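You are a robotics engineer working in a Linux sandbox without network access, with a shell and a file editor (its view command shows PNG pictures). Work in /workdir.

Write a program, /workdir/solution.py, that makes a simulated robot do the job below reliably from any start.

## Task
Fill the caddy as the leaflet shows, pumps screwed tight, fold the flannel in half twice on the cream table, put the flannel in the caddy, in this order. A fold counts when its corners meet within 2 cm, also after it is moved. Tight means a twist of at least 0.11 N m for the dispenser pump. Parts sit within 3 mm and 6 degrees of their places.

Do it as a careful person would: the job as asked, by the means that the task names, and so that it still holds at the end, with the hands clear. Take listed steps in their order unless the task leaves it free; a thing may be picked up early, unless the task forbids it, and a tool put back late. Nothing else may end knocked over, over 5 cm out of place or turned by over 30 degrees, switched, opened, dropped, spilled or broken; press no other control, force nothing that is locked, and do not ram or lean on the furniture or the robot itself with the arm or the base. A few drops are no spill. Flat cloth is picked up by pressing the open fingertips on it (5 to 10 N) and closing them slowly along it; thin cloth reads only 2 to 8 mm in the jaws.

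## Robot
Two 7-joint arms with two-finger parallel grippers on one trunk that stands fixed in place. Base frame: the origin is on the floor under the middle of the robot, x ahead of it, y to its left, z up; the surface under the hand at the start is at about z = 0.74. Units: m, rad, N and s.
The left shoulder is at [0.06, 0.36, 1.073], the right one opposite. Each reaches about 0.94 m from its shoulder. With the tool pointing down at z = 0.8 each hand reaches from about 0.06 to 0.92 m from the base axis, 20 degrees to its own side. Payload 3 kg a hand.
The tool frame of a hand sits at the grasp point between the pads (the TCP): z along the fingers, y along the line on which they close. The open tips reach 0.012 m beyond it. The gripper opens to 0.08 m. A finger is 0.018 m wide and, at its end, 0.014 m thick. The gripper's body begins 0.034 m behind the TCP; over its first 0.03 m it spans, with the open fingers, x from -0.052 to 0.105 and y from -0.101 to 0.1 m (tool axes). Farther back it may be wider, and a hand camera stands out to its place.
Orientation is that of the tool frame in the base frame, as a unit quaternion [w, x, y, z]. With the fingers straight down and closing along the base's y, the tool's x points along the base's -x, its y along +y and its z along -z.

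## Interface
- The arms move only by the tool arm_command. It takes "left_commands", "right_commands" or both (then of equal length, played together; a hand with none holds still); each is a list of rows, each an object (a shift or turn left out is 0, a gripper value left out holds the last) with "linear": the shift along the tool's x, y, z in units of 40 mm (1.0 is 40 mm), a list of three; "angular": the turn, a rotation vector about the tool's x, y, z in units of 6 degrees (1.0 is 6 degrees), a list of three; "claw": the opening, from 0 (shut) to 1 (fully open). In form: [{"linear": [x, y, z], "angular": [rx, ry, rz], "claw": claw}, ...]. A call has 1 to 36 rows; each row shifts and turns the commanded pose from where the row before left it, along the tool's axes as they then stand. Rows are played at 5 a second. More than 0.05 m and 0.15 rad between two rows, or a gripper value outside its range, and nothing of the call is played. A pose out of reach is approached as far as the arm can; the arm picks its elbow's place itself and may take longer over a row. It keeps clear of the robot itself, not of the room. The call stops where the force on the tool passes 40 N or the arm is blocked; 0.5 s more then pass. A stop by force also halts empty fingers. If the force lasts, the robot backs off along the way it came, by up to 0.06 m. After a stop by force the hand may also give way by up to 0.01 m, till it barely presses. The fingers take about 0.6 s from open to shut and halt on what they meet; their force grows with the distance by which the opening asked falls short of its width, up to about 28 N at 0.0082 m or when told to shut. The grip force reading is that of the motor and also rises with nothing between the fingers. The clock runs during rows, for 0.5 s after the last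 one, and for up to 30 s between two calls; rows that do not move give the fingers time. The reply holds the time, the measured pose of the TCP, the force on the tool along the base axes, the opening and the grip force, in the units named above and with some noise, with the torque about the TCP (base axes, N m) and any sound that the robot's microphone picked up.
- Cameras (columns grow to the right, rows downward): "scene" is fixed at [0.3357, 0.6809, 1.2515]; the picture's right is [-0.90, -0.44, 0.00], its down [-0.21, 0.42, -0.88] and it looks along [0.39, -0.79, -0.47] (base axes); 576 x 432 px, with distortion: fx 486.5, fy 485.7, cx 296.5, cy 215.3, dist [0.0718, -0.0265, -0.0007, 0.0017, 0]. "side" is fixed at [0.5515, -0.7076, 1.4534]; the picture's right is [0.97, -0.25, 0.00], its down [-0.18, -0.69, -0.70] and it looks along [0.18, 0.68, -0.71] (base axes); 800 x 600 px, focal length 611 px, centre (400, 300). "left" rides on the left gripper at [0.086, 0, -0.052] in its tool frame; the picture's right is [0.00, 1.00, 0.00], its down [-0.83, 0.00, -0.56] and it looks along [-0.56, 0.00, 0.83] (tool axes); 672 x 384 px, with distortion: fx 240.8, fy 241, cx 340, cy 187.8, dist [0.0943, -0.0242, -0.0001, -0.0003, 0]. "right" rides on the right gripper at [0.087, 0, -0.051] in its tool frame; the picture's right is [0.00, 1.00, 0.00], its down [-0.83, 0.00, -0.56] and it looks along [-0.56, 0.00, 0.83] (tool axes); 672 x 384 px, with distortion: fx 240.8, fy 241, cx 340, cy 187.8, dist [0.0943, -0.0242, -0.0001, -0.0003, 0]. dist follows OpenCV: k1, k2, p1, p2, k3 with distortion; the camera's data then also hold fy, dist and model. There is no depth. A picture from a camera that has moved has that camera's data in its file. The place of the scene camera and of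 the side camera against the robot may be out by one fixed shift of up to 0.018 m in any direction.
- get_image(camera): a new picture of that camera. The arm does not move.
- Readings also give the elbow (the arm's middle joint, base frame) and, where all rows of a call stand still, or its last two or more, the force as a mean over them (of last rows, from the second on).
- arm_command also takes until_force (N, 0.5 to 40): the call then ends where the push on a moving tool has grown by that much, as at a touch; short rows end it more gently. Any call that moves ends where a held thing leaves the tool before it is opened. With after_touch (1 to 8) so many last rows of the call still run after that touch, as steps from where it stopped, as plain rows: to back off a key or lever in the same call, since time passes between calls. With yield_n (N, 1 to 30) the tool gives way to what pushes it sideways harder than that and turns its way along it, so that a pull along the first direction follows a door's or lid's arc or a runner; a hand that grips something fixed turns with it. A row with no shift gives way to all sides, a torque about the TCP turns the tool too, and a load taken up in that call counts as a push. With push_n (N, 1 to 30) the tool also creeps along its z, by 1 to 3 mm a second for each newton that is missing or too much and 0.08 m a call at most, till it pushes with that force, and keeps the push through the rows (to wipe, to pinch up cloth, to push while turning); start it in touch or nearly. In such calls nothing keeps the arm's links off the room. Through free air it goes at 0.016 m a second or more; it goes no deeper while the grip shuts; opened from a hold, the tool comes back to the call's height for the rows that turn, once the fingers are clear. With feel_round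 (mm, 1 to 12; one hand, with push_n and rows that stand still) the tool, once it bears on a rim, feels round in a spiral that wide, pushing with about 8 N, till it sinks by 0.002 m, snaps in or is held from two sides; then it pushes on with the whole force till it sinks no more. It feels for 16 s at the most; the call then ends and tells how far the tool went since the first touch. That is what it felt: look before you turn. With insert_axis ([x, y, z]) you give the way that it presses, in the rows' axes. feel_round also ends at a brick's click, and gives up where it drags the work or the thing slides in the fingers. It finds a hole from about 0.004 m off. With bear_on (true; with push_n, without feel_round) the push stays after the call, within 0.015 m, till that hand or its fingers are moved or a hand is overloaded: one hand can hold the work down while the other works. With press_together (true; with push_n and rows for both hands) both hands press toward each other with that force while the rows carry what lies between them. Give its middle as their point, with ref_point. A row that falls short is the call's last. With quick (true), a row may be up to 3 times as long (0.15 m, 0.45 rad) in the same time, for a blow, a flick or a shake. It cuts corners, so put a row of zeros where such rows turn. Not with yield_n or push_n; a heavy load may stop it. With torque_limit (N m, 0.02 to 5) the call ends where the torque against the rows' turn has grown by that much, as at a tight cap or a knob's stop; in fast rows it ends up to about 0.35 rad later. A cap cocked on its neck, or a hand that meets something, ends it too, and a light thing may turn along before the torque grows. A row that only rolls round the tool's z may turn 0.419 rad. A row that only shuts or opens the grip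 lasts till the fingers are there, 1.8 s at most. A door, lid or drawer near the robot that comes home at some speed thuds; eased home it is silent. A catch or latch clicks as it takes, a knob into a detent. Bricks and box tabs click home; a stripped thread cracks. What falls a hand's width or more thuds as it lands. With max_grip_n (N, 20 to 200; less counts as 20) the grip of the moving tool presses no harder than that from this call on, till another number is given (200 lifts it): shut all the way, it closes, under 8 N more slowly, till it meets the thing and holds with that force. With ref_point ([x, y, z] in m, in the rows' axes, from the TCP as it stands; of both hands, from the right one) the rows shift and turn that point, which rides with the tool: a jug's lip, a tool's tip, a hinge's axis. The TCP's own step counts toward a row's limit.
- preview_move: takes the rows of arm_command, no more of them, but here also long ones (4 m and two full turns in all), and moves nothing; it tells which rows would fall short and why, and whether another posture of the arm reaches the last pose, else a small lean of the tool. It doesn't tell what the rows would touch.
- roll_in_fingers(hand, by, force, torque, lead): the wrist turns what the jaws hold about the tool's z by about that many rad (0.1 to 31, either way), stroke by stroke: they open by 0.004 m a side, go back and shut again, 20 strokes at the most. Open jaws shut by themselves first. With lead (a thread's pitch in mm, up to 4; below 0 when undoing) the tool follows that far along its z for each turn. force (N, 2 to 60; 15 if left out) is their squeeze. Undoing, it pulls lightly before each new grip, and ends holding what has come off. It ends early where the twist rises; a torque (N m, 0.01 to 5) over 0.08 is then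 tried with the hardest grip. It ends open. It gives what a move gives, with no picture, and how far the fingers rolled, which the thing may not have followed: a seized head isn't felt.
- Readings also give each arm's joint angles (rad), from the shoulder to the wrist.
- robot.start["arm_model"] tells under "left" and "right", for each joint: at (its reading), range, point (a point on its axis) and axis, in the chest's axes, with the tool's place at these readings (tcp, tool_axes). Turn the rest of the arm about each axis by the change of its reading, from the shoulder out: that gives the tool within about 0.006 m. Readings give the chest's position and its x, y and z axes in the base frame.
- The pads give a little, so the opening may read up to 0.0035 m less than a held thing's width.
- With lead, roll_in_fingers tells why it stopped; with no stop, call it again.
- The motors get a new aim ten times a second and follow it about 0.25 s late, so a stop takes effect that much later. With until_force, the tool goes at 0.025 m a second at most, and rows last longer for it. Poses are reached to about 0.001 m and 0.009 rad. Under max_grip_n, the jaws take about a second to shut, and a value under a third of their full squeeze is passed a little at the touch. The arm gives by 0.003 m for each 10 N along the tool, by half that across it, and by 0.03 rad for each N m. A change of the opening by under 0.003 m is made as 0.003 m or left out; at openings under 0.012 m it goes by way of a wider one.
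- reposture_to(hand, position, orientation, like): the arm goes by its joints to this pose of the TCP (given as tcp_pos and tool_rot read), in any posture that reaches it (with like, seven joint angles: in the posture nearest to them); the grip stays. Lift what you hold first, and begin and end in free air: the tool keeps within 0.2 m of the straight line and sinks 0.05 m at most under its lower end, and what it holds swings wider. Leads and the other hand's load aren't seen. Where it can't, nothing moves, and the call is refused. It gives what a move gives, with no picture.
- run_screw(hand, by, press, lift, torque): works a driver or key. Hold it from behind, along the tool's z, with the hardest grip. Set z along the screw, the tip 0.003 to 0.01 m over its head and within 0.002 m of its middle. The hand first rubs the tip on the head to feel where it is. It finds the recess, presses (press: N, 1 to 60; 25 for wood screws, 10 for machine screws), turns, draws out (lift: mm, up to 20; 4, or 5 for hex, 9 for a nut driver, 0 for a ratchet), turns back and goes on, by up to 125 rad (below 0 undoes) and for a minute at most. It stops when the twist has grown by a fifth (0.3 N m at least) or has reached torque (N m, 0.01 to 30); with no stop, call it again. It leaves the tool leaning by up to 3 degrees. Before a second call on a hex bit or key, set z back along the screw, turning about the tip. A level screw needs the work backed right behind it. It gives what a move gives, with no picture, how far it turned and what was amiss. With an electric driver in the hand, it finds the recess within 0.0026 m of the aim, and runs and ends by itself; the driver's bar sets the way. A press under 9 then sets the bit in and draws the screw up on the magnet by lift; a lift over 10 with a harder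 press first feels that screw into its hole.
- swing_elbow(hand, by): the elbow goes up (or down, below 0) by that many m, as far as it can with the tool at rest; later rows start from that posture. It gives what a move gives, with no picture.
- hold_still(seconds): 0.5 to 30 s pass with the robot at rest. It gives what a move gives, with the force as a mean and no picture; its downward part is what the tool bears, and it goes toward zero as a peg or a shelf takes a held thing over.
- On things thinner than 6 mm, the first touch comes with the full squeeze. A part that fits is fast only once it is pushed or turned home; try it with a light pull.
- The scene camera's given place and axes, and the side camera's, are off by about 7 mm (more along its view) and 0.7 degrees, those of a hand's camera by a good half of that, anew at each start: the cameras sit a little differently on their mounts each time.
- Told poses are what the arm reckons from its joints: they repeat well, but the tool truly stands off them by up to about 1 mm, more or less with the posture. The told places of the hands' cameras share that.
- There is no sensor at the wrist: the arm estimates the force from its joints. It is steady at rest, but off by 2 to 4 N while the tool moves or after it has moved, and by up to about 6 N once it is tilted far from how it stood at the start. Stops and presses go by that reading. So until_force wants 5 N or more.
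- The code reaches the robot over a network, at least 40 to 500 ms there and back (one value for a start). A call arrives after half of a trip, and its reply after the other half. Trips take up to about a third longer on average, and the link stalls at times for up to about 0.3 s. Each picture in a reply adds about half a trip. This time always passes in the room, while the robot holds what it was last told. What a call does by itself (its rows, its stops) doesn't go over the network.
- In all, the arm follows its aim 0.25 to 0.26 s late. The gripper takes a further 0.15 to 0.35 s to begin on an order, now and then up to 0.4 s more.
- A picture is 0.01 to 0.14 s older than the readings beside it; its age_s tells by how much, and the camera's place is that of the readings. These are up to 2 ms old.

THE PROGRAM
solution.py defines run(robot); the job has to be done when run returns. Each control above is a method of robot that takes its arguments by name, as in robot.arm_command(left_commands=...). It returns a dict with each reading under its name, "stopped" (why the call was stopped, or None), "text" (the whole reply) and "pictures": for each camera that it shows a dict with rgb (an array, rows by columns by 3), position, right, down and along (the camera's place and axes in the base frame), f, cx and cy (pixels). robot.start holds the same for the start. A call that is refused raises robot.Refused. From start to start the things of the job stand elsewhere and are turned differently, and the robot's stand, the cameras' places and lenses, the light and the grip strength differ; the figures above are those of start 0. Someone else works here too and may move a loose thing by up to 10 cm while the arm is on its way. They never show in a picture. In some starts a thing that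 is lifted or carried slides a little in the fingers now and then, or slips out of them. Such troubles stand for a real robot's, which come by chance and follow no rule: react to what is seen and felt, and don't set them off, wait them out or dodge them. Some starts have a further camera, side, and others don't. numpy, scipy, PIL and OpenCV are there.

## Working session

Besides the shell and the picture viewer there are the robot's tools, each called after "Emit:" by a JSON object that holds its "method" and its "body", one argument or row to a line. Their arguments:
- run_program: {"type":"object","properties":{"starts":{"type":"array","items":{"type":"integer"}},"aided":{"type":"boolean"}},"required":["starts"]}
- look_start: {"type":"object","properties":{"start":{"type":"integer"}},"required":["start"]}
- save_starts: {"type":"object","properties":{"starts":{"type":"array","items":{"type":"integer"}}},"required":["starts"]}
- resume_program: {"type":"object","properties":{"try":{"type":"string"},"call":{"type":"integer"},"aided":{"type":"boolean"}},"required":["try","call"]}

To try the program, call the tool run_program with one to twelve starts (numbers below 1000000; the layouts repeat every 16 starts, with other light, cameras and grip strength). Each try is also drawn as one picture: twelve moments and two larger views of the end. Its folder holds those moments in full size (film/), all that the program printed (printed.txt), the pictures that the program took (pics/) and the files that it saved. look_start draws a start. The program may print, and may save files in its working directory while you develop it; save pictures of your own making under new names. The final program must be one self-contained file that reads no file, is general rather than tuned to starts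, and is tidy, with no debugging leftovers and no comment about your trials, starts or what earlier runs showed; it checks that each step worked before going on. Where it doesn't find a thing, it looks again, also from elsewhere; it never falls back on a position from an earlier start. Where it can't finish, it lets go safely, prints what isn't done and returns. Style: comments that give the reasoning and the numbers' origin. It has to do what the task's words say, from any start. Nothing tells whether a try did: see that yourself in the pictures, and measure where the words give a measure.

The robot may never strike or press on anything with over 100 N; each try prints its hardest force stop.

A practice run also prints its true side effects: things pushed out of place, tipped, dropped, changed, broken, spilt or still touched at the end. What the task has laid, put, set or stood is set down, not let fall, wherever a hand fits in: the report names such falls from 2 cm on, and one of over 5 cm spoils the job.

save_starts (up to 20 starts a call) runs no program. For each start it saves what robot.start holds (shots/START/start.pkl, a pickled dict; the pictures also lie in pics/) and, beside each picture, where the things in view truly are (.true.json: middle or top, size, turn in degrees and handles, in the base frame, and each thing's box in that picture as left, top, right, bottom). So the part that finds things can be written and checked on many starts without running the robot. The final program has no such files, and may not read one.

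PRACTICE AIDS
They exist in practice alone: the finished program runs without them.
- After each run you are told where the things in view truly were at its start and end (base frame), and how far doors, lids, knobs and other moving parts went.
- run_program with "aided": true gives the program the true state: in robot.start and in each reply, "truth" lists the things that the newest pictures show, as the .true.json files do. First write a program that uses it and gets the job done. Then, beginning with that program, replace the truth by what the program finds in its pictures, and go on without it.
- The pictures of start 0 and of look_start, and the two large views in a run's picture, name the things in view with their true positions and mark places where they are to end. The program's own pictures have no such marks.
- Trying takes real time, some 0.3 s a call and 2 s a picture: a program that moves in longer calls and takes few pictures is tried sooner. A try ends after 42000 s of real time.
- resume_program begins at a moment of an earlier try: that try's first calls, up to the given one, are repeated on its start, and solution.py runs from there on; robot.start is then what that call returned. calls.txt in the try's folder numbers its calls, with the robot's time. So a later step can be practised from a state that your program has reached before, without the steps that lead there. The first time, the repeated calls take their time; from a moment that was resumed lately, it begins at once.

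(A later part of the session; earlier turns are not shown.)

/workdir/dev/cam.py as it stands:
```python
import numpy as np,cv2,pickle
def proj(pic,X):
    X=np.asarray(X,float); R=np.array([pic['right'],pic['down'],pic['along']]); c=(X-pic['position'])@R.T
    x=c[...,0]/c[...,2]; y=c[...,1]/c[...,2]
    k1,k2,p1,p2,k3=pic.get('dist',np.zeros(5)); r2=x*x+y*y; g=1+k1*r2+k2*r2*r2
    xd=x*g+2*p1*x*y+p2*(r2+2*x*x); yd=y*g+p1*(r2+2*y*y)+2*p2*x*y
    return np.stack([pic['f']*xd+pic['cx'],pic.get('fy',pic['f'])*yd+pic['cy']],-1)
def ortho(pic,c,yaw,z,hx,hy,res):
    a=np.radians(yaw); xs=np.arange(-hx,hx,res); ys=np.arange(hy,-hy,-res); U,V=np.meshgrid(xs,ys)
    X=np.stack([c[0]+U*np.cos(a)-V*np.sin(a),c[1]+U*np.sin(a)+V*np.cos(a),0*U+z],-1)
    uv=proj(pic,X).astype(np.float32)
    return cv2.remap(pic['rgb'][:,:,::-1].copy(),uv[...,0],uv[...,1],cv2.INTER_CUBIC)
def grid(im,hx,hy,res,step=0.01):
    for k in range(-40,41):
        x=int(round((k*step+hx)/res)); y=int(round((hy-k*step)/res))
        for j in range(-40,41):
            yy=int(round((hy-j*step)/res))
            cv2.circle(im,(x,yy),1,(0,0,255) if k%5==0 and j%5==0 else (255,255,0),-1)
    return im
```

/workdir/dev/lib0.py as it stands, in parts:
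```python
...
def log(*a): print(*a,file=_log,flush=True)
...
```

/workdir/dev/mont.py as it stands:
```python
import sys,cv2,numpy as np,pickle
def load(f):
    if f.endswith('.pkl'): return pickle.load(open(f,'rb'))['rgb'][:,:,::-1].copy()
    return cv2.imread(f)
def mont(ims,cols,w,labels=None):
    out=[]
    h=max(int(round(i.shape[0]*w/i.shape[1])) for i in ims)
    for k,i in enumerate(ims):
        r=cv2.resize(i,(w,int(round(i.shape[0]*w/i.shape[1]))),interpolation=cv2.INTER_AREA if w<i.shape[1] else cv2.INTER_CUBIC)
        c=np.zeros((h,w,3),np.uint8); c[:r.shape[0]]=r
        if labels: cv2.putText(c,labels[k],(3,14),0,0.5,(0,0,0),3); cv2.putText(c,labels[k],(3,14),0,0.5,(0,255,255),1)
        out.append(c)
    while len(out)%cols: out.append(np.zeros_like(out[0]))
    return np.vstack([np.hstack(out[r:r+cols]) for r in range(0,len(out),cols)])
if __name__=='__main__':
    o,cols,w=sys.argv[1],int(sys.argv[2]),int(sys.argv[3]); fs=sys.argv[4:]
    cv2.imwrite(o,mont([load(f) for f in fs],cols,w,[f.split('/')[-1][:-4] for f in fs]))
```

```bash
cd /workdir; python3 - <<'E'
import pickle,numpy as np
np.set_printoptions(precision=3,suppress=True,linewidth=200)
st=pickle.load(open('shots/0/start.pkl','rb'))
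m=st['arm_model']
for h in ('left','right'):
    for k,v in m[h].items(): print(h,k,np.array(v).tolist())
E
grep -h -E "STOPPED" runs/007*/log.txt | sed -E 's/row [0-9]+//' | sort | uniq -c; grep -A1 -h -E "^SHORT" runs/007_start0/log.txt runs/007_start1/log.txt| tr '\n' ' '; grep -E "cloth|SHORT|STOP|pinch2" runs/007_start0/log.txt | cut -c1-150
```

```text
left at [0.19879, 0.31625, 0.08971, 1.78041, -0.03264, 1.04598, 0.30072]
left range [[-2.86234, 2.86234], [-1.72788, 1.72788], [-2.86234, 2.86234], [0.10472, 3.03687], [-2.86234, 2.86234], [-0.57596, 3.12414], [-3.64774, 2.07694]]
left point [[0.06, 0.36, 0.0], [0.06, 0.36, 0.0], [0.1563, 0.3406, 0.3003], [0.2314, 0.3179, 0.2748], [0.5892, 0.21, 0.1539], [0.5892, 0.21, 0.1539], [0.6733, 0.184, 0.0469]]
left axis [[0.0, 0.0, -1.0], [0.1975, 0.9803, 0.0], [-0.3048, 0.0614, -0.9504], [0.2801, 0.9596, -0.0278], [-0.8269, 0.2559, 0.5007], [0.2959, 0.9552, 0.0004], [-0.0005, -0.0003, 1.0]]
left slides [False, False, False, False, False, False, False]
left tcp [0.6733, 0.184, -0.0531]
left tool_axes [[-1.0, -0.0003, -0.0005], [-0.0003, 1.0, 0.0003], [0.0005, 0.0003, -1.0]]
right at [-0.00367, -0.09564, 0.0562, 2.30942, 0.00698, 0.92852, 0.04695]
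right range [[-2.86234, 2.86234], [-1.72788, 1.72788], [-2.86234, 2.86234], [0.10472, 3.03687], [-2.86234, 2.86234], [-0.57596, 3.12414], [-3.64774, 2.07694]]
right point [[0.06, -0.36, 0.0], [0.06, -0.36, 0.0], [0.0298, -0.3599, 0.3146], [0.1119, -0.3556, 0.3224], [0.4682, -0.3378, 0.1581], [0.4682, -0.3378, 0.1581], [0.5559, -0.3335, 0.051]]
right axis [[0.0, 0.0, 1.0], [0.0037, 1.0, 0.0], [-0.0954, 0.0003, 0.9954], [-0.0523, 0.9986, -0.0054], [0.7992, 0.0386, -0.5998], [-0.0481, 0.9988, 0.0003], [-0.0011, 0.0002, -1.0]]
right slides [False, False, False, False, False, False, False]
right tcp [0.5558, -0.3335, -0.049]
right tool_axes [[-1.0, -0.0011, 0.0011], [-0.0011, 1.0, 0.0002], [-0.0011, 0.0002, -1.0]]
      1 STOPPED stopped in  (left hand): the arm was blocked (arm near the other arm); the commanded
      3 STOPPED stopped in  (left hand): the arm was blocked (arm near the other arm); the commanded 
      3 STOPPED stopped in  (left hand): the arm was blocked (hand on the other arm); the commanded p
      2 STOPPED stopped in  (left hand): the force on the tool changed by as much as was asked; the 
      1 STOPPED stopped in  (left hand): the held thing left the tool; the commanded pose is now the
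      2 STOPPED stopped in  (left hand): the held thing left the tool; the commanded pose is now the 
      4 STOPPED stopped in  (right hand): the force on the tool changed by as much as was asked; the 
      2 STOPPED stopped in  (right hand): the force on the tool passed its limit at 40 N (the readin
      2 STOPPED stopped in  (right hand): the held thing left the tool; the commanded pose is now the
SHORT time: 52.0 left_tcp_pos: [0.7643, 0.1934, 0.9569] -- SHORT time: 122.1 left_tcp_pos: [0.6779, -0.0088, 0.8019] -- SHORT time: 151.8 left_tcp_pos: [0.6, 0.301, 1.0004] -- SHORT time: 158.1 left_tcp_pos: [0.6, 0.3012, 1.0004] -- SHORT time: 67.0 left_tcp_pos: [0.7656, 0.1799, 0.9578] -- SHORT time: 139.1 left_tcp_pos: [0.8844, 0.1277, 0.8305] -- SHORT time: 141.7 left_tcp_pos: [0.8821, 0.1292, 0.8173] -- SHORT time: 178.6 left_tcp_pos: [0.601, 0.2998, 1.0011] -- SHORT time: 197.6 left_tcp_pos: [0.601, 0.2996, 1.0011] SHORT time: 52.0
brought cloth [[0.679, -0.037, 0.744], [0.67, 0.066, 0.743], [0.675, 0.113, 0.757], [0.814, 0.192, 0.743]] open 0.36 top 0.798
hang1 cloth [[0.58, -0.037, 1.029], [0.593, 0.013, 0.775], [0.545, 0.215, 0.843], [0.595, 0.206, 0.944]] open 0.17 top 1.029
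spread cloth [[0.838, -0.05, 0.761], [0.6, 0.02, 0.75], [0.643, 0.199, 0.759], [0.765, 0.205, 0.743]] open 0.64 top 0.771
hang2 cloth [[0.641, -0.059, 0.783], [0.59, -0.007, 1.014], [0.59, 0.174, 1.023], [0.687, 0.186, 0.772]] open 0.24 top 1.024
half cloth [[0.6, -0.068, 0.743], [0.807, -0.007, 0.82], [0.801, 0.173, 0.834], [0.615, 0.207, 0.749]] open 0.68 top 0.834
near cloth [[0.596, -0.068, 0.743], [0.642, -0.025, 0.773], [0.652, 0.155, 0.784], [0.615, 0.207, 0.749]] open 0.51 top 0.788
placed cloth [[0.591, -0.069, 0.743], [0.622, -0.025, 0.75], [0.635, 0.156, 0.763], [0.613, 0.205, 0.749]] open 0.48 top 0.785
opened cloth [[0.604, -0.068, 0.743], [0.636, -0.026, 0.752], [0.643, 0.149, 0.76], [0.631, 0.205, 0.749]] open 0.49 top 0.783
fold1 cloth [[0.603, -0.069, 0.743], [0.63, -0.027, 0.748], [0.638, 0.167, 0.77], [0.631, 0.205, 0.749]] open 0.49 top 0.787
pinch2 t=118.3 left p=[0.6953, 0.1633, 0.7593] q=[0.003, 0.039, 0.999, -0.001] F=[0.0, -6.1, 14.9] M=[-0.13, -0.06, -0.03] w=0.008 g=7.2 j=[0.232, 0.8
SHORT time: 122.1
arc2 cloth [[0.604, -0.058, 0.743], [0.63, -0.016, 0.748], [0.636, -0.035, 0.791], [0.621, 0.119, 0.761]] open 0.32 top 0.825
placed2 cloth [[0.604, -0.058, 0.743], [0.633, -0.014, 0.75], [0.631, -0.03, 0.765], [0.624, 0.107, 0.773]] open 0.3 top 0.805
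fold2 cloth [[0.602, -0.039, 0.743], [0.632, 0.008, 0.748], [0.663, -0.052, 0.785], [0.629, 0.135, 0.745]] open 0.32 top 0.793
STOPPED stopped in row 6 (right hand): the force on the tool changed by as much as was asked; the 
carried cloth [[0.812, -0.314, 0.894], [0.834, -0.283, 0.949], [0.86, -0.324, 0.937], [0.834, -0.208, 0.9]] open 0.19 top 0.993
SHORT time: 151.8
laid cloth [[0.778, -0.342, 0.748], [0.775, -0.335, 0.759], [0.793, -0.372, 0.76], [0.773, -0.208, 0.759]] open 0.22 top 0.807
SHORT time: 158.1
end cloth [[0.776, -0.341, 0.749], [0.774, -0.336, 0.759], [0.81, -0.382, 0.764], [0.775, -0.216, 0.761]] open 0.25 top 0.805
```

```bash
cd /workdir; python3 dev/mont.py v/a.png 3 600 runs/007_start{0,1,3,5,6,8,9,11,14}/shot_s0.pkl runs/007_start{14,14,14}/shot_s1.pkl >/dev/null; python3 dev/mont.py v/a.png 3 600 runs/007_start{0,1,5,6,9,11}/shot_s0.pkl runs/007_start14/shot_{s0,s1,s2,s3,s4,s5,sl0,sl1,h_s}.pkl
```

```text
(no output)
```

View /workdir/v/a.png

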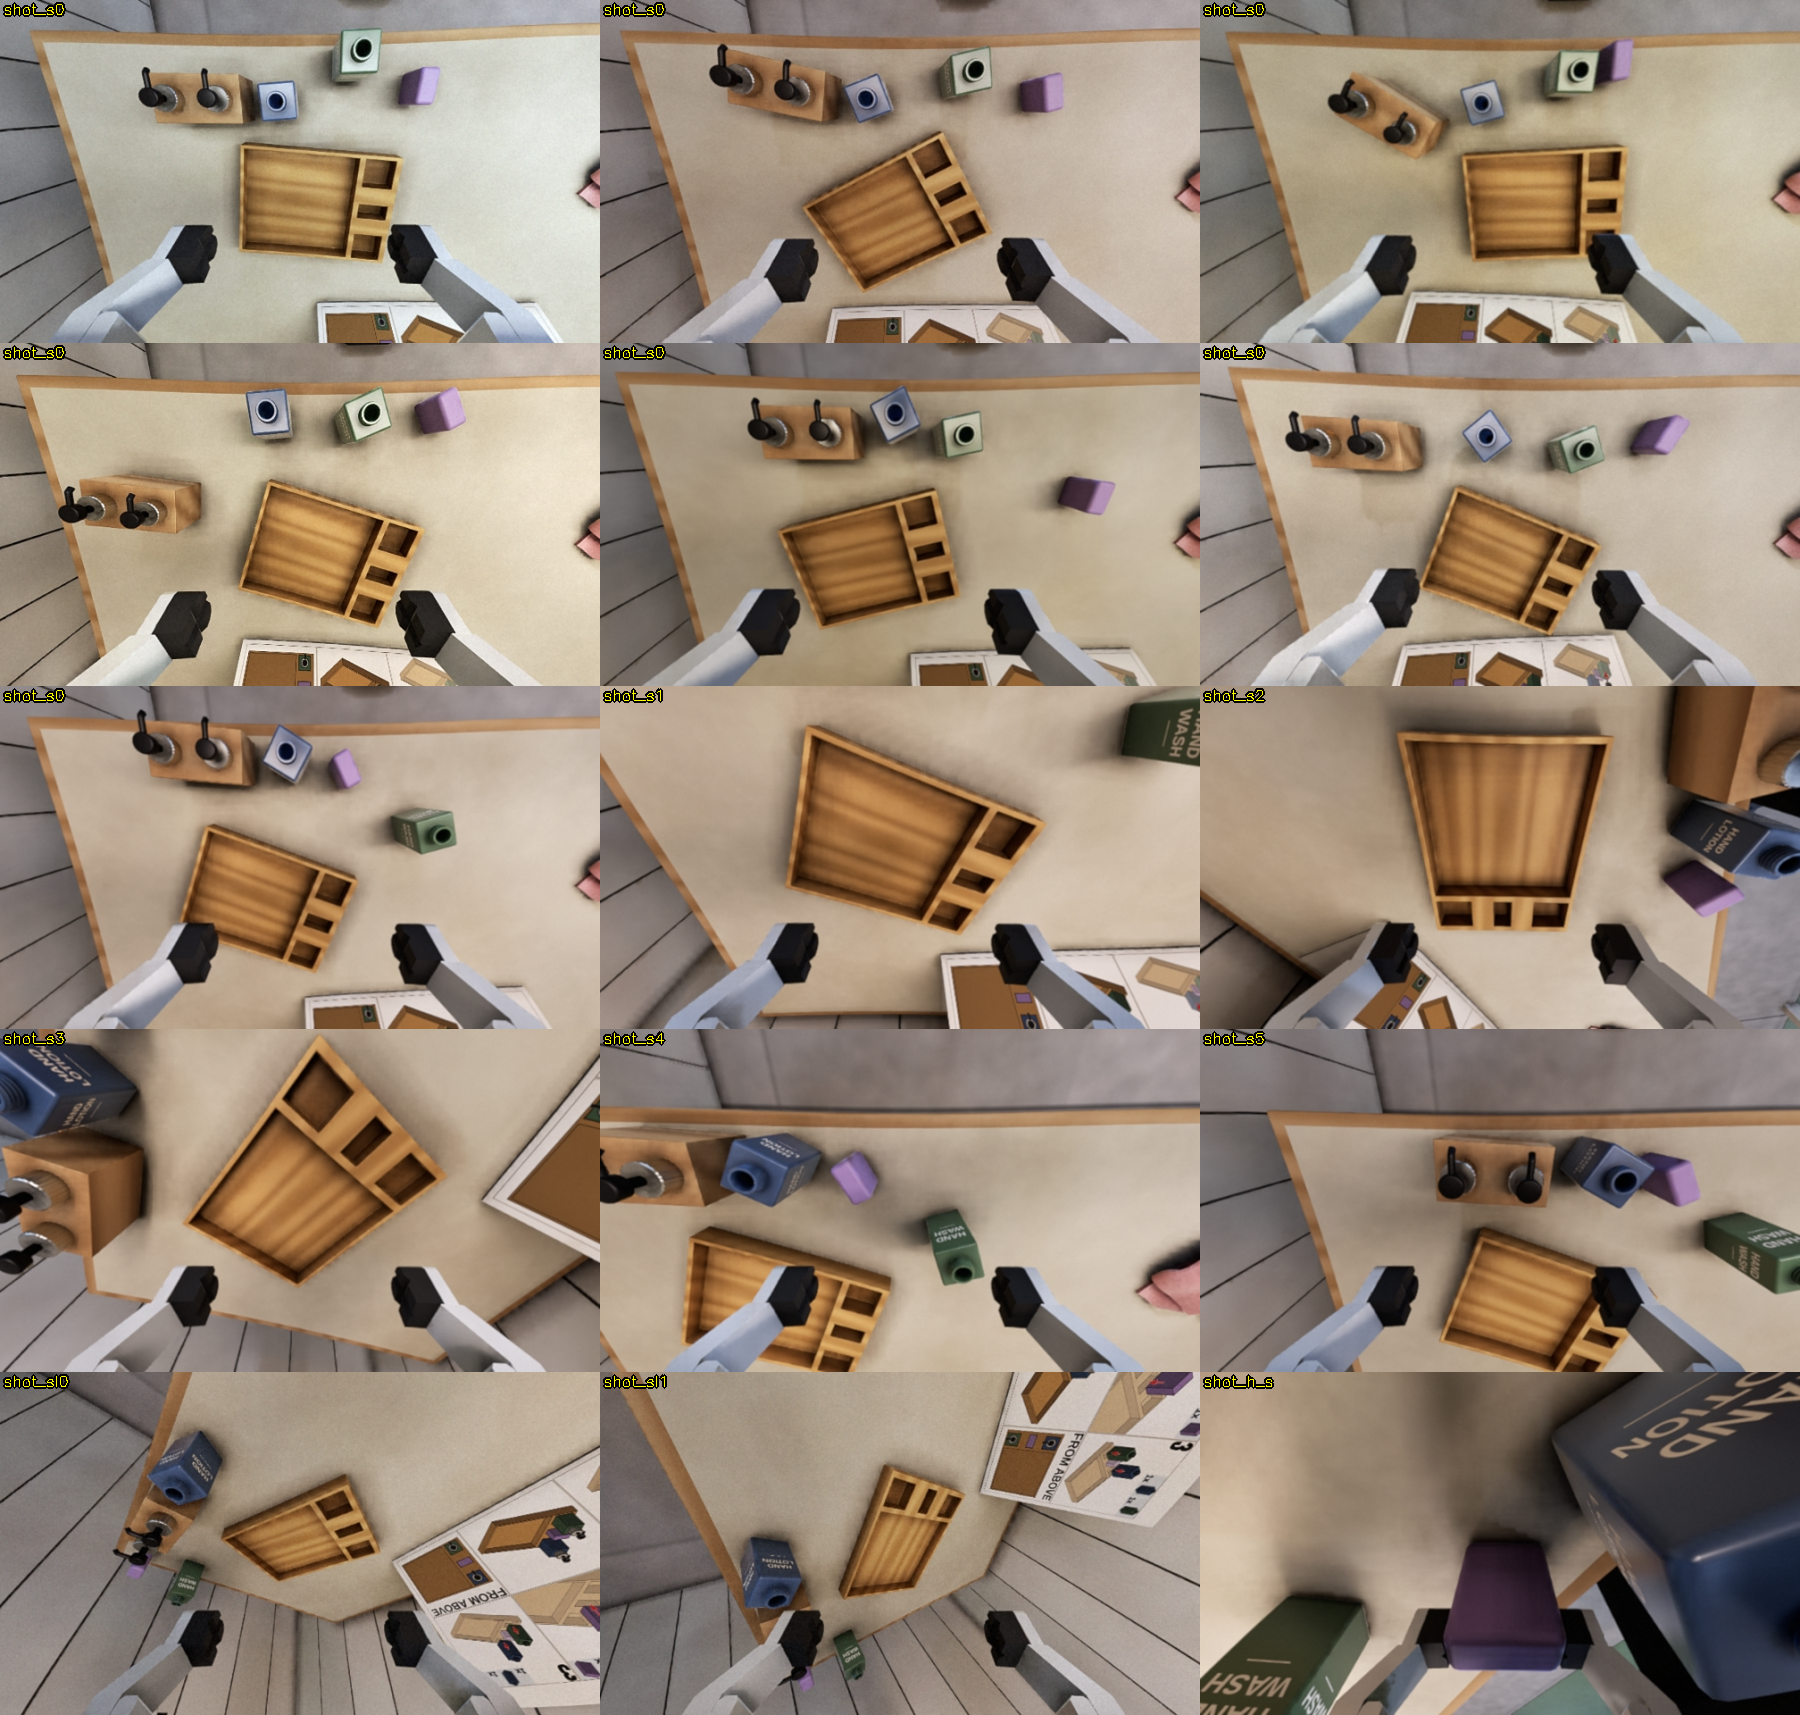

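```bash
cd /workdir; for s in 9 6 15 11; do echo == $s; sed -n 2,9p runs/007_start$s/log.txt | grep -vE "^(left_|right_)" | cut -c1-200; done; python3 dev/mont.py v/a.png 3 500 runs/007_start9/shot_{s4,h_s,h_h}.pkl runs/007_start6/shot_{s4,h_s,h_h}.pkl; sed -n 13,26p runs/007_start9/calls.txt | tr '\n' ';'; grep -h "held thing" -B1 runs/007*/log.txt | cut -c1-70
```

```text
== 9
STOPPED stopped in row 5 (right hand): the held thing left the tool; the commanded pose is now the
SHORT time: 60.7
== 6
STOPPED stopped in row 18 (right hand): the force on the tool passed its limit at 40 N (the readin
SHORT time: 51.9
== 15
SHORT time: 61.0
== 11
SHORT time: 51.2
13 20.5 s get_image;14 24.2 s arm_command;15 25.9 s arm_command;16 26.3 s get_image;17 28.4 s arm_command;18 30.1 s arm_command;19 33.5 s arm_command;20 36.9 s arm_command;21 38.8 s arm_command;22 39.2 s get_image;23 43.8 s arm_command;24 45.5 s arm_command;25 47.1 s arm_command;26 50.3 s arm_command; t=128.2 right p=[0.5886, 0.0381, 0.7562] q=[-0.002, -0.353, 0.936, 0.
STOPPED stopped in row 3 (left hand): the held thing left the tool; th
--
 t=78.1 right p=[0.6117, 0.0006, 0.7558] q=[0.006, -0.678, 0.735, -0.0
 t=84.8 left p=[0.5662, 0.2125, 0.7563] q=[0.002, 0.464, 0.886, 0.002]
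 t=84.8 right p=[0.6121, 0.0001, 0.7566] q=[0.001, -0.679, 0.734, 0.00
STOPPED stopped in row 2 (right hand): the held thing left the tool; t
hang1 cloth [[0.539, 0.242, 0.743], [0.701, 0.302, 0.743], [0.833, 0.1
 t=85.7 left p=[0.5651, 0.2124, 0.803] q=[0.001, 0.464, 0.886, 0.001] 
 t=85.7 right p=[0.6119, -0.0009, 0.8032] q=[0.001, -0.679, 0.734, 0.0
--
 t=106.7 right p=[0.599, 0.0028, 0.756] q=[-0.001, 0.771, -0.637, 0.00
STOPPED stopped in row 3 (left hand): the held thing left the tool; th
--
hang2 cloth [[0.723, 0.093, 0.743], [0.516, 0.205, 0.794], [0.596, 0.2
STOPPED stopped in row 10 (left hand): the held thing left the tool; t
--
{'bring': 'A2', 'side': 1, 'edge': 1, 'arc': 1, 'lean': 15, 'op2': 0.0
STOPPED stopped in row 5 (right hand): the held thing left the tool; t
--
edge 0.2753270782178898 -5.627765902803335
 t=108.5 left p=[0.6409, 0.2625, 0.7564] q=[0.004, 0.742, 0.671, 0.003
 t=108.5 right p=[0.618, 0.0163, 0.7568] q=[0.002, -0.67, 0.743, -0.00
```

View /workdir/v/a.png

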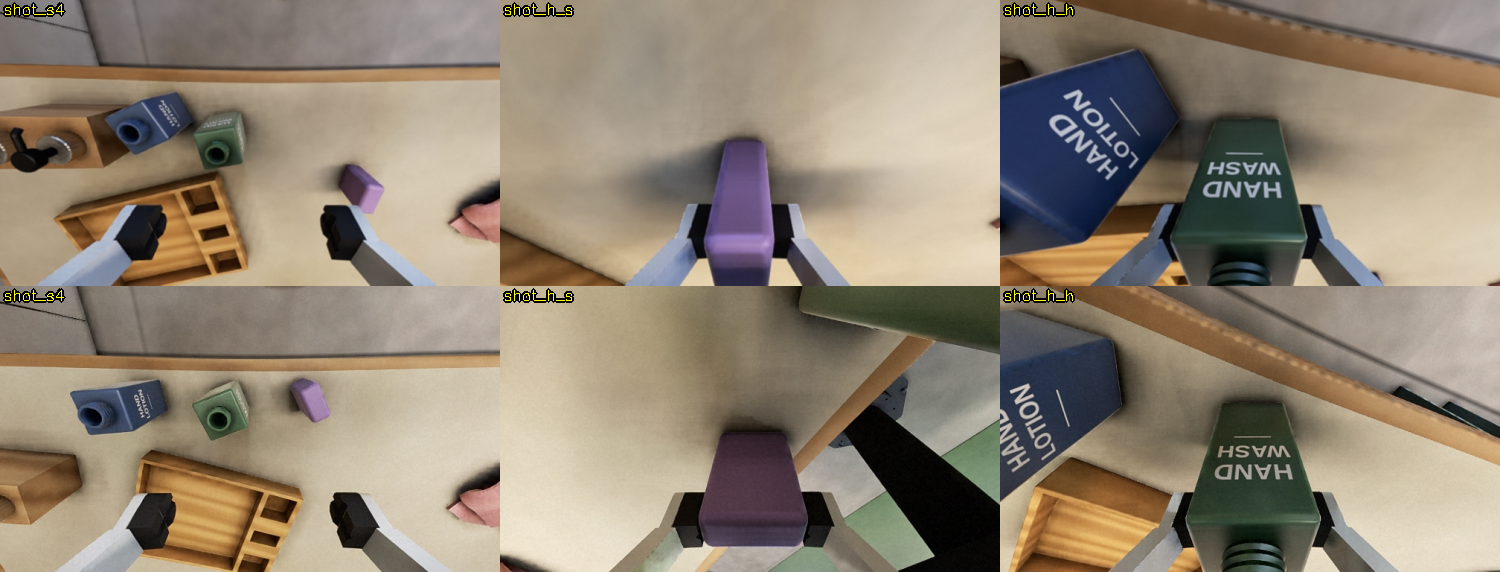

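```bash
cd /workdir; mkdir -p src; cat > src/00_head.py <<'E'
"""Fill the basin caddy as its leaflet shows, fold the flannel twice and lay it in the tray."""
import itertools
import math

import cv2
import numpy as np
from scipy.optimize import least_squares
from scipy.spatial.transform import Rotation

E
cat > src/10_geometry.py <<'E'
# ---------------------------------------------------------------------------------------------
# Geometry. Lengths are in m; headings, yaws and leans are in degrees.
# ---------------------------------------------------------------------------------------------
TABLE = 0.74
UP = np.array([0.0, 0.0, 1.0])


def unit(v):
    return np.asarray(v, float) / np.linalg.norm(v)


def heading(v):
    return math.degrees(math.atan2(v[1], v[0]))


def towards(angle):
    return np.array([math.cos(math.radians(angle)), math.sin(math.radians(angle))])


def wrap(angle, period=360.0):
    return (angle + period / 2) % period - period / 2


def at(xy, z):
    return np.array([xy[0], xy[1], z])


def dist(a, b):
    return float(np.linalg.norm(np.subtract(a, b)))


def rotation(vector):
    return Rotation.from_rotvec(vector).as_matrix()


def rotvec(matrix):
    return Rotation.from_matrix(matrix).as_rotvec()


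def yawed(angle):
    (c, s) = towards(angle)
    return np.array([[c, -s, 0.0], [s, c, 0.0], [0.0, 0.0, 1.0]])


def tipped(lean, toward):
    """The turn that swings a thing's lower end by `lean` toward the heading `toward`."""
    return rotation(at(towards(toward - 90), 0.0) * math.radians(lean))


def tool(yaw=0.0, lean=0.0, toward=None):
    """Fingers down, the hand's camera looking along `yaw`; then the fingers lean `toward`."""
    return tipped(lean, yaw if toward is None else toward) @ yawed(yaw) @ np.diag([-1.0, 1.0, -1.0])


def box_corners(low, high):
    return np.array(list(itertools.product(*zip(low, high))), float)


class Pose:
    """A place and an orientation."""

    def __init__(self, p, R):
        self.p, self.R = np.array(p, float), np.array(R, float)

    @classmethod
    def standing(cls, x, y, yaw, z=TABLE):
        return cls([x, y, z], yawed(yaw))

    def __matmul__(self, other):
        return Pose(self.points(other.p), self.R @ other.R)

    def points(self, local):
        return np.asarray(local, float) @ self.R.T + self.p

    def local(self, points):
        return (np.asarray(points, float) - self.p) @ self.R

    def inverse(self):
        return Pose(-self.p @ self.R, self.R.T)

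    def shifted(self, by):
        return Pose(self.p + by, self.R)

    def raised_to(self, z):
        return Pose(at(self.p, z), self.R)

    def nudged(self, step):
        """Shifted by step[:3] and turned by step[3:] (rad), both along its own axes."""
        return self @ Pose(step[:3], rotation(step[3:]))

    def between(self, other, share):
        return Pose(self.p + (other.p - self.p) * share,
                    self.R @ rotation(rotvec(self.R.T @ other.R) * share))

    def angle_to(self, other):
        return math.degrees(np.linalg.norm(rotvec(self.R.T @ other.R)))

    @property
    def xy(self):
        return self.p[:2]

    @property
    def yaw(self):
        return heading(self.R[:, 0])


E
cat > /tmp/a.py <<'E'
import sys,glob,pickle; sys.path.insert(0,'dev')
import numpy as np,cv2
from cam import *
exec(open('src/00_head.py').read()+open('src/10_geometry.py').read())
import collections
S=collections.defaultdict(list)
def tablecol(pic):
    xs,ys=np.meshgrid(np.arange(0.6,1.0,0.01),np.arange(-0.62,0.58,0.01)); X=np.stack([xs,ys,0*xs+0.74],-1).reshape(-1,3)
    d=(X-pic['position'])@pic['along']; uv=proj(pic,X); r=np.linalg.norm(X-pic['position'],axis=1)
    ok=(d>0.5*r)&(uv[:,0]>0)&(uv[:,0]<671)&(uv[:,1]>0)&(uv[:,1]<383)
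    c=pic['rgb'][uv[ok,1].astype(int),uv[ok,0].astype(int)].astype(float); g=c[:,1]
    return np.median(c[(g>=np.percentile(g,50))&(g<=np.percentile(g,90))],0)
W=[]
for d in sorted(glob.glob('runs/007_*')):
    T=pickle.load(open(d+'/truth.pkl','rb'))
    for tag in ('s0','s1','s2','s3','s4','s5','heap'):
        pic=pickle.load(open(f'{d}/shot_{tag}.pkl','rb')); w=tablecol(pic); W.append(w)
        L=np.log((cv2.GaussianBlur(pic['rgb'],(3,3),0).astype(float)+4)/(w+4)); F=np.stack([L[...,0]-L[...,1],L[...,2]-L[...,1],L[...,1]],-1)
        for t in T:
            if 'centre' not in t or (tag=='heap')!=(t['name']=='flannel') or t['name'] in('leaflet',): continue
            sz=np.array(t.get('size',[0.08,0.08,0.01]))*0.3; P=Pose(t['centre'],yawed(t.get('yaw',0))).points(box_corners(-sz,sz))
            if t['name']=='dispenser pump': P=Pose(at(np.array(t['centre'][:2])+0.007*towards(t['yaw']+90),0.856),np.eye(3)).points(box_corners([-.003]*3,[.003]*3))
            if ((P-pic['position'])@pic['along']).min()<0.08: continue
            uv=proj(pic,P)
            if uv.min()<0 or uv[:,0].max()>671 or uv[:,1].max()>260: continue
            m=np.zeros((384,672),np.uint8); cv2.fillConvexPoly(m,cv2.convexHull(uv.astype(np.int32)),1)
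            S[t['name'],'top' if tag=='s0' else 'obl'].append(np.median(F[m>0],0))
        xs,ys=np.meshgrid(np.arange(0.6,0.95,0.01),np.arange(0.03,0.12,0.01)); uv=proj(pic,np.stack([xs,ys,0*xs+0.74],-1).reshape(-1,3))
        ok=(uv[:,0]>0)&(uv[:,0]<671)&(uv[:,1]>0)&(uv[:,1]<240)
        if tag in('s0','s4'): S['table',''].extend(F[uv[ok,1].astype(int),uv[ok,0].astype(int)][::5])
np.set_printoptions(precision=2,suppress=True,linewidth=200)
for k,v in sorted(S.items()): print(k,len(v),*[np.percentile(v,q,axis=0) for q in (2,50,98)])
print(np.percentile(W,[2,50,98],axis=0))
E
python3 /tmp/a.py
```

```text
('caddy', 'obl') 36 [ 0.19 -0.46 -0.52] [ 0.23 -0.41 -0.36] [ 0.29 -0.38 -0.22]
('dispenser pump', 'obl') 25 [-0.06 -0.1  -2.96] [ 0.05  0.04 -2.42] [ 0.18  0.15 -0.75]
('dispenser pump', 'top') 24 [ 0.02 -0.1  -2.51] [ 0.07  0.02 -1.94] [ 0.16  0.08 -1.3 ]
('flannel', 'obl') 12 [ 0.17  0.08 -0.42] [ 0.21  0.09 -0.2 ] [ 0.31  0.11 -0.09]
('hand lotion bottle', 'obl') 41 [-0.27  0.19 -1.56] [-0.22  0.39 -0.97] [-0.07  0.48 -0.7 ]
('hand lotion bottle', 'top') 12 [-0.15  0.17 -0.66] [-0.09  0.24 -0.44] [-0.05  0.32 -0.2 ]
('hand wash bottle', 'obl') 30 [-0.33 -0.25 -1.18] [-0.25 -0.15 -0.87] [-0.15 -0.1  -0.57]
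('hand wash bottle', 'top') 12 [-0.19 -0.14 -0.73] [-0.09 -0.04 -0.39] [-0.07  0.   -0.17]
('pump holder', 'obl') 19 [ 0.16 -0.34 -1.06] [ 0.21 -0.24 -0.78] [ 0.25 -0.16 -0.54]
('pump holder', 'top') 12 [ 0.17 -0.28 -0.7 ] [ 0.21 -0.25 -0.55] [ 0.22 -0.21 -0.44]
('soap bar', 'obl') 15 [-0.12  0.09 -1.44] [ 0.16  0.4  -0.88] [ 0.31  0.46 -0.36]
('soap bar', 'top') 12 [ 0.11  0.28 -1.33] [ 0.22  0.36 -1.08] [ 0.29  0.41 -0.19]
('table', '') 816 [-0.03 -0.01 -0.06] [-0.01  0.02  0.05] [0.01 0.08 0.11]
[[169.96 152.28 129.32]
 [198.   186.   166.  ]
 [229.02 215.34 206.  ]]
```

```bash
cd /workdir; cat > src/30_pictures.py <<'E'
# ---------------------------------------------------------------------------------------------
# Pictures
# ---------------------------------------------------------------------------------------------
# Colours are judged against the cream table in the same picture, which takes out exposure and
# colour cast: (log red/green, log blue/green) gives a hue (from, to) and a least strength.
HUES = {'wood': (-85, -25, 0.18), 'pink': (-12, 44, 0.11), 'purple': (36, 88, 0.16),
        'blue': (94, 150, 0.15), 'green': (165, 245, 0.09)}
# Where things may be: the table top inside its wooden rim (x from, x to, y from, y to).
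TOP = (0.578, 1.25, -0.648, 0.608)


def blobs(mask, least):
    """The connected parts of a mask with at least so many pixels, largest first."""
    _, labels, stats, _ = cv2.connectedComponentsWithStats(mask.astype(np.uint8), connectivity=4)
    order = 1 + np.argsort(-stats[1:, cv2.CC_STAT_AREA])
    return [labels == k for k in order if stats[k, cv2.CC_STAT_AREA] >= least]


def grown(mask, pixels):
    size = 2 * abs(pixels) + 1
    disc = cv2.getStructuringElement(cv2.MORPH_ELLIPSE, (size, size))
    return (cv2.dilate if pixels > 0 else cv2.erode)(mask.astype(np.uint8), disc) > 0


def sample(image, uv):
    uv = np.clip(uv, -10.0, 2000.0).astype(np.float32)
    flat = uv.reshape(-1, 1, 2) if uv.ndim == 2 else uv
    values = cv2.remap(image, flat[..., 0], flat[..., 1], cv2.INTER_LINEAR)
    return values.reshape(uv.shape[:-1] + image.shape[2:])


class Shot:
    """A hand camera's picture. `mount` is that camera's offset from its told place (see nudged)."""

    def __init__(self, picture, hand, opening, mount):
        self.rgb = np.asarray(picture['rgb'])[..., :3].astype(np.float32)
        self.size = self.rgb.shape[:2]
        axes = np.array([picture['right'], picture['down'], picture['along']], float).T
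        self.told = Pose(picture['position'], Rotation.from_matrix(axes).as_matrix())
        self.focal = np.array([picture['f'], picture.get('fy', picture['f'])], float)
        self.centre = np.array([picture['cx'], picture['cy']], float)
        self.dist = np.array(picture.get('dist', np.zeros(5)), float)
        self.hand, self.opening = hand, opening
        self.remount(mount)
        self.fingers = self.finger_mask()
        self.judge_colours()

    def remount(self, mount):
        self.camera = self.told.nudged(np.asarray(mount, float))

    def project(self, points, camera=None):
        c = (camera or self.camera).local(points)
        # Points far outside the view are kept outside: the lens's polynomial would fold them back.
        depth = np.maximum(c[..., 2], 0.4 * np.hypot(c[..., 0], c[..., 1]) + 1e-6)
        x, y = c[..., 0] / depth, c[..., 1] / depth
        k1, k2, p1, p2, k3 = self.dist
        r2 = np.minimum(x * x + y * y, 3.0)
        g = 1 + r2 * (k1 + r2 * (k2 + r2 * k3))
        return np.stack([x * g + 2 * p1 * x * y + p2 * (r2 + 2 * x * x),
                         y * g + p1 * (r2 + 2 * y * y) + 2 * p2 * x * y], -1) * self.focal + self.centre

    def on_level(self, uv, z):
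        """Where the sight lines through these pixels meet the height z."""
        matrix = np.array([[self.focal[0], 0, self.centre[0]], [0, self.focal[1], self.centre[1]], [0, 0, 1]])
        flat = cv2.undistortPoints(np.asarray(uv, float).reshape(-1, 1, 2), matrix, self.dist)[:, 0]
        rays = np.c_[flat, np.ones(len(flat))] @ self.camera.R.T
        along = (z - self.camera.p[2]) / np.minimum(rays[:, 2], -1e-3)
        return (self.camera.p + rays * along[:, None]).reshape(np.shape(uv)[:-1] + (3,))

    def inside(self, uv, margin=2):
        return ((uv >= margin) & (uv < np.array(self.size[::-1]) - 1 - margin)).all(-1)

    def outline(self, points):
        """The mask of the convex body with these corners."""
        points = np.asarray(points, float)
        if len(points) <= 8:
            # Midpoints too, since the lens bends long edges.
            points = ((points[:, None] + points[None]) / 2).reshape(-1, 3)
        mask = np.zeros(self.size, np.uint8)
        hull = cv2.convexHull(np.round(self.project(points) * 16).astype(np.int32))
        cv2.fillConvexPoly(mask, hull, 1, shift=4)
        return mask > 0

    def finger_mask(self):
        """Pads and the links behind them, which splay outward."""
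        mask = np.zeros(self.size, bool)
        for side in (-1, 1):
            y = self.opening / 2
            pad = box_corners([-0.011, y - 0.001, -0.012], [0.011, y + 0.017, 0.014])
            link = np.vstack([box_corners([-0.011, y + 0.003, -0.012], [0.012, y + 0.018, 0.006]),
                              box_corners([-0.014, y + 0.006, -0.045], [0.018, y + 0.036, -0.03])])
            for part in (pad, link):
                mask |= self.outline(self.hand.points(part * [1, side, 1]))
        return grown(mask, 4)

    def judge_colours(self):
        xs, ys = np.meshgrid(np.arange(0.59, 1.0, 0.006), np.arange(TOP[2], TOP[3], 0.006))
        uv = self.project(np.stack([xs, ys, 0 * xs + TABLE], -1).reshape(-1, 3))
        uv = uv[self.inside(uv)].astype(int)
        uv = uv[~self.fingers[uv[:, 1], uv[:, 0]]]
        seen = self.rgb[uv[:, 1], uv[:, 0]] if len(uv) > 50 else self.rgb.reshape(-1, 3)
        # The table is the brightest large thing in blue light; wood, flannel and bottles are darker.
        low, high = np.percentile(seen[:, 2], [65, 95])
        cream = np.median(seen[(seen[:, 2] >= low) & (seen[:, 2] <= high)], axis=0)
        self.tone = self.rgb / cream
        logs = np.log((cv2.GaussianBlur(self.rgb, (0, 0), 0.8) + 4) / (cream + 4))
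        red, blue = logs[..., 0] - logs[..., 1], logs[..., 2] - logs[..., 1]
        self.light, self.strength = logs[..., 1], np.hypot(red, blue)
        self.hue = np.degrees(np.arctan2(blue, red))

    def mask(self, colour):
        if colour == 'black':
            found = (self.light < -1.25) & (self.strength < 0.28)
        elif colour == 'cream':
            found = (self.light > -0.3) & (self.strength < 0.08)
        else:
            start, end, least = HUES[colour]
            found = ((self.hue - start) % 360 < end - start) & (self.strength > least)
        return found & ~self.fingers

    def from_above(self, image, low, high, z, cell):
        """The picture redrawn as a map of the level z: rows run along x, columns along y."""
        xs, ys = np.meshgrid(np.arange(low[0], high[0], cell), np.arange(low[1], high[1], cell), indexing='ij')
        return sample(image.astype(np.float32), self.project(np.stack([xs, ys, 0 * xs + z], -1)))


E
cat > dev/off.py <<'E'
import sys,glob,pickle,os,time; sys.path.insert(0,'/workdir/dev')
for f in sorted(glob.glob('/workdir/src/[0-9]*.py')): exec(compile(open(f).read(),f,'exec'))
from mont import mont
np.set_printoptions(precision=2,suppress=True,linewidth=200)
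def load(f,mount=np.zeros(6)):
    d=pickle.load(open(f,'rb')); r=d['readings']; h=d['cam']; q=r[h+'_tool_rot']
    s=Shot(d,Pose(r[h+'_tcp_pos'],Rotation.from_quat(list(q[1:])+[q[0]]).as_matrix()),r[h+'_grip_width'],mount); s.raw=d; return s
def runs(n): return sorted(glob.glob(f'/workdir/runs/{n}_start*'),key=lambda d:int(d.split('start')[1]))
def bgr(s): return s.rgb[:,:,::-1].astype(np.uint8).copy()
COL={'wood':(0,128,255),'pink':(180,105,255),'purple':(160,0,128),'blue':(255,0,0),'green':(0,200,0),'black':(0,0,0),'cream':(255,255,255)}
def seg(s):
    im=np.full(s.size+(3,),128,np.uint8)
    for k,c in COL.items(): im[s.mask(k)]=c
    im[s.fingers]=bgr(s)[s.fingers]; return im
def save(ims,cols,w,labels=None): cv2.imwrite('/workdir/v/a.png',mont(ims,cols,w,labels))
E
cat > /tmp/a.py <<'E'
exec(open('/workdir/dev/off.py').read())
L=[(0,'s0'),(5,'s0'),(9,'s4'),(14,'s4'),(14,'s3'),(6,'s2'),(11,'s5'),(3,'s4'),(6,'h_s'),(9,'h_s'),(8,'spread'),(1,'heap')]
save([seg(load(f'runs/007_start{a}/shot_{b}.pkl')) for a,b in L],3,560,[str(l) for l in L])
E
python3 /tmp/a.py
```

```text
(no output)
```

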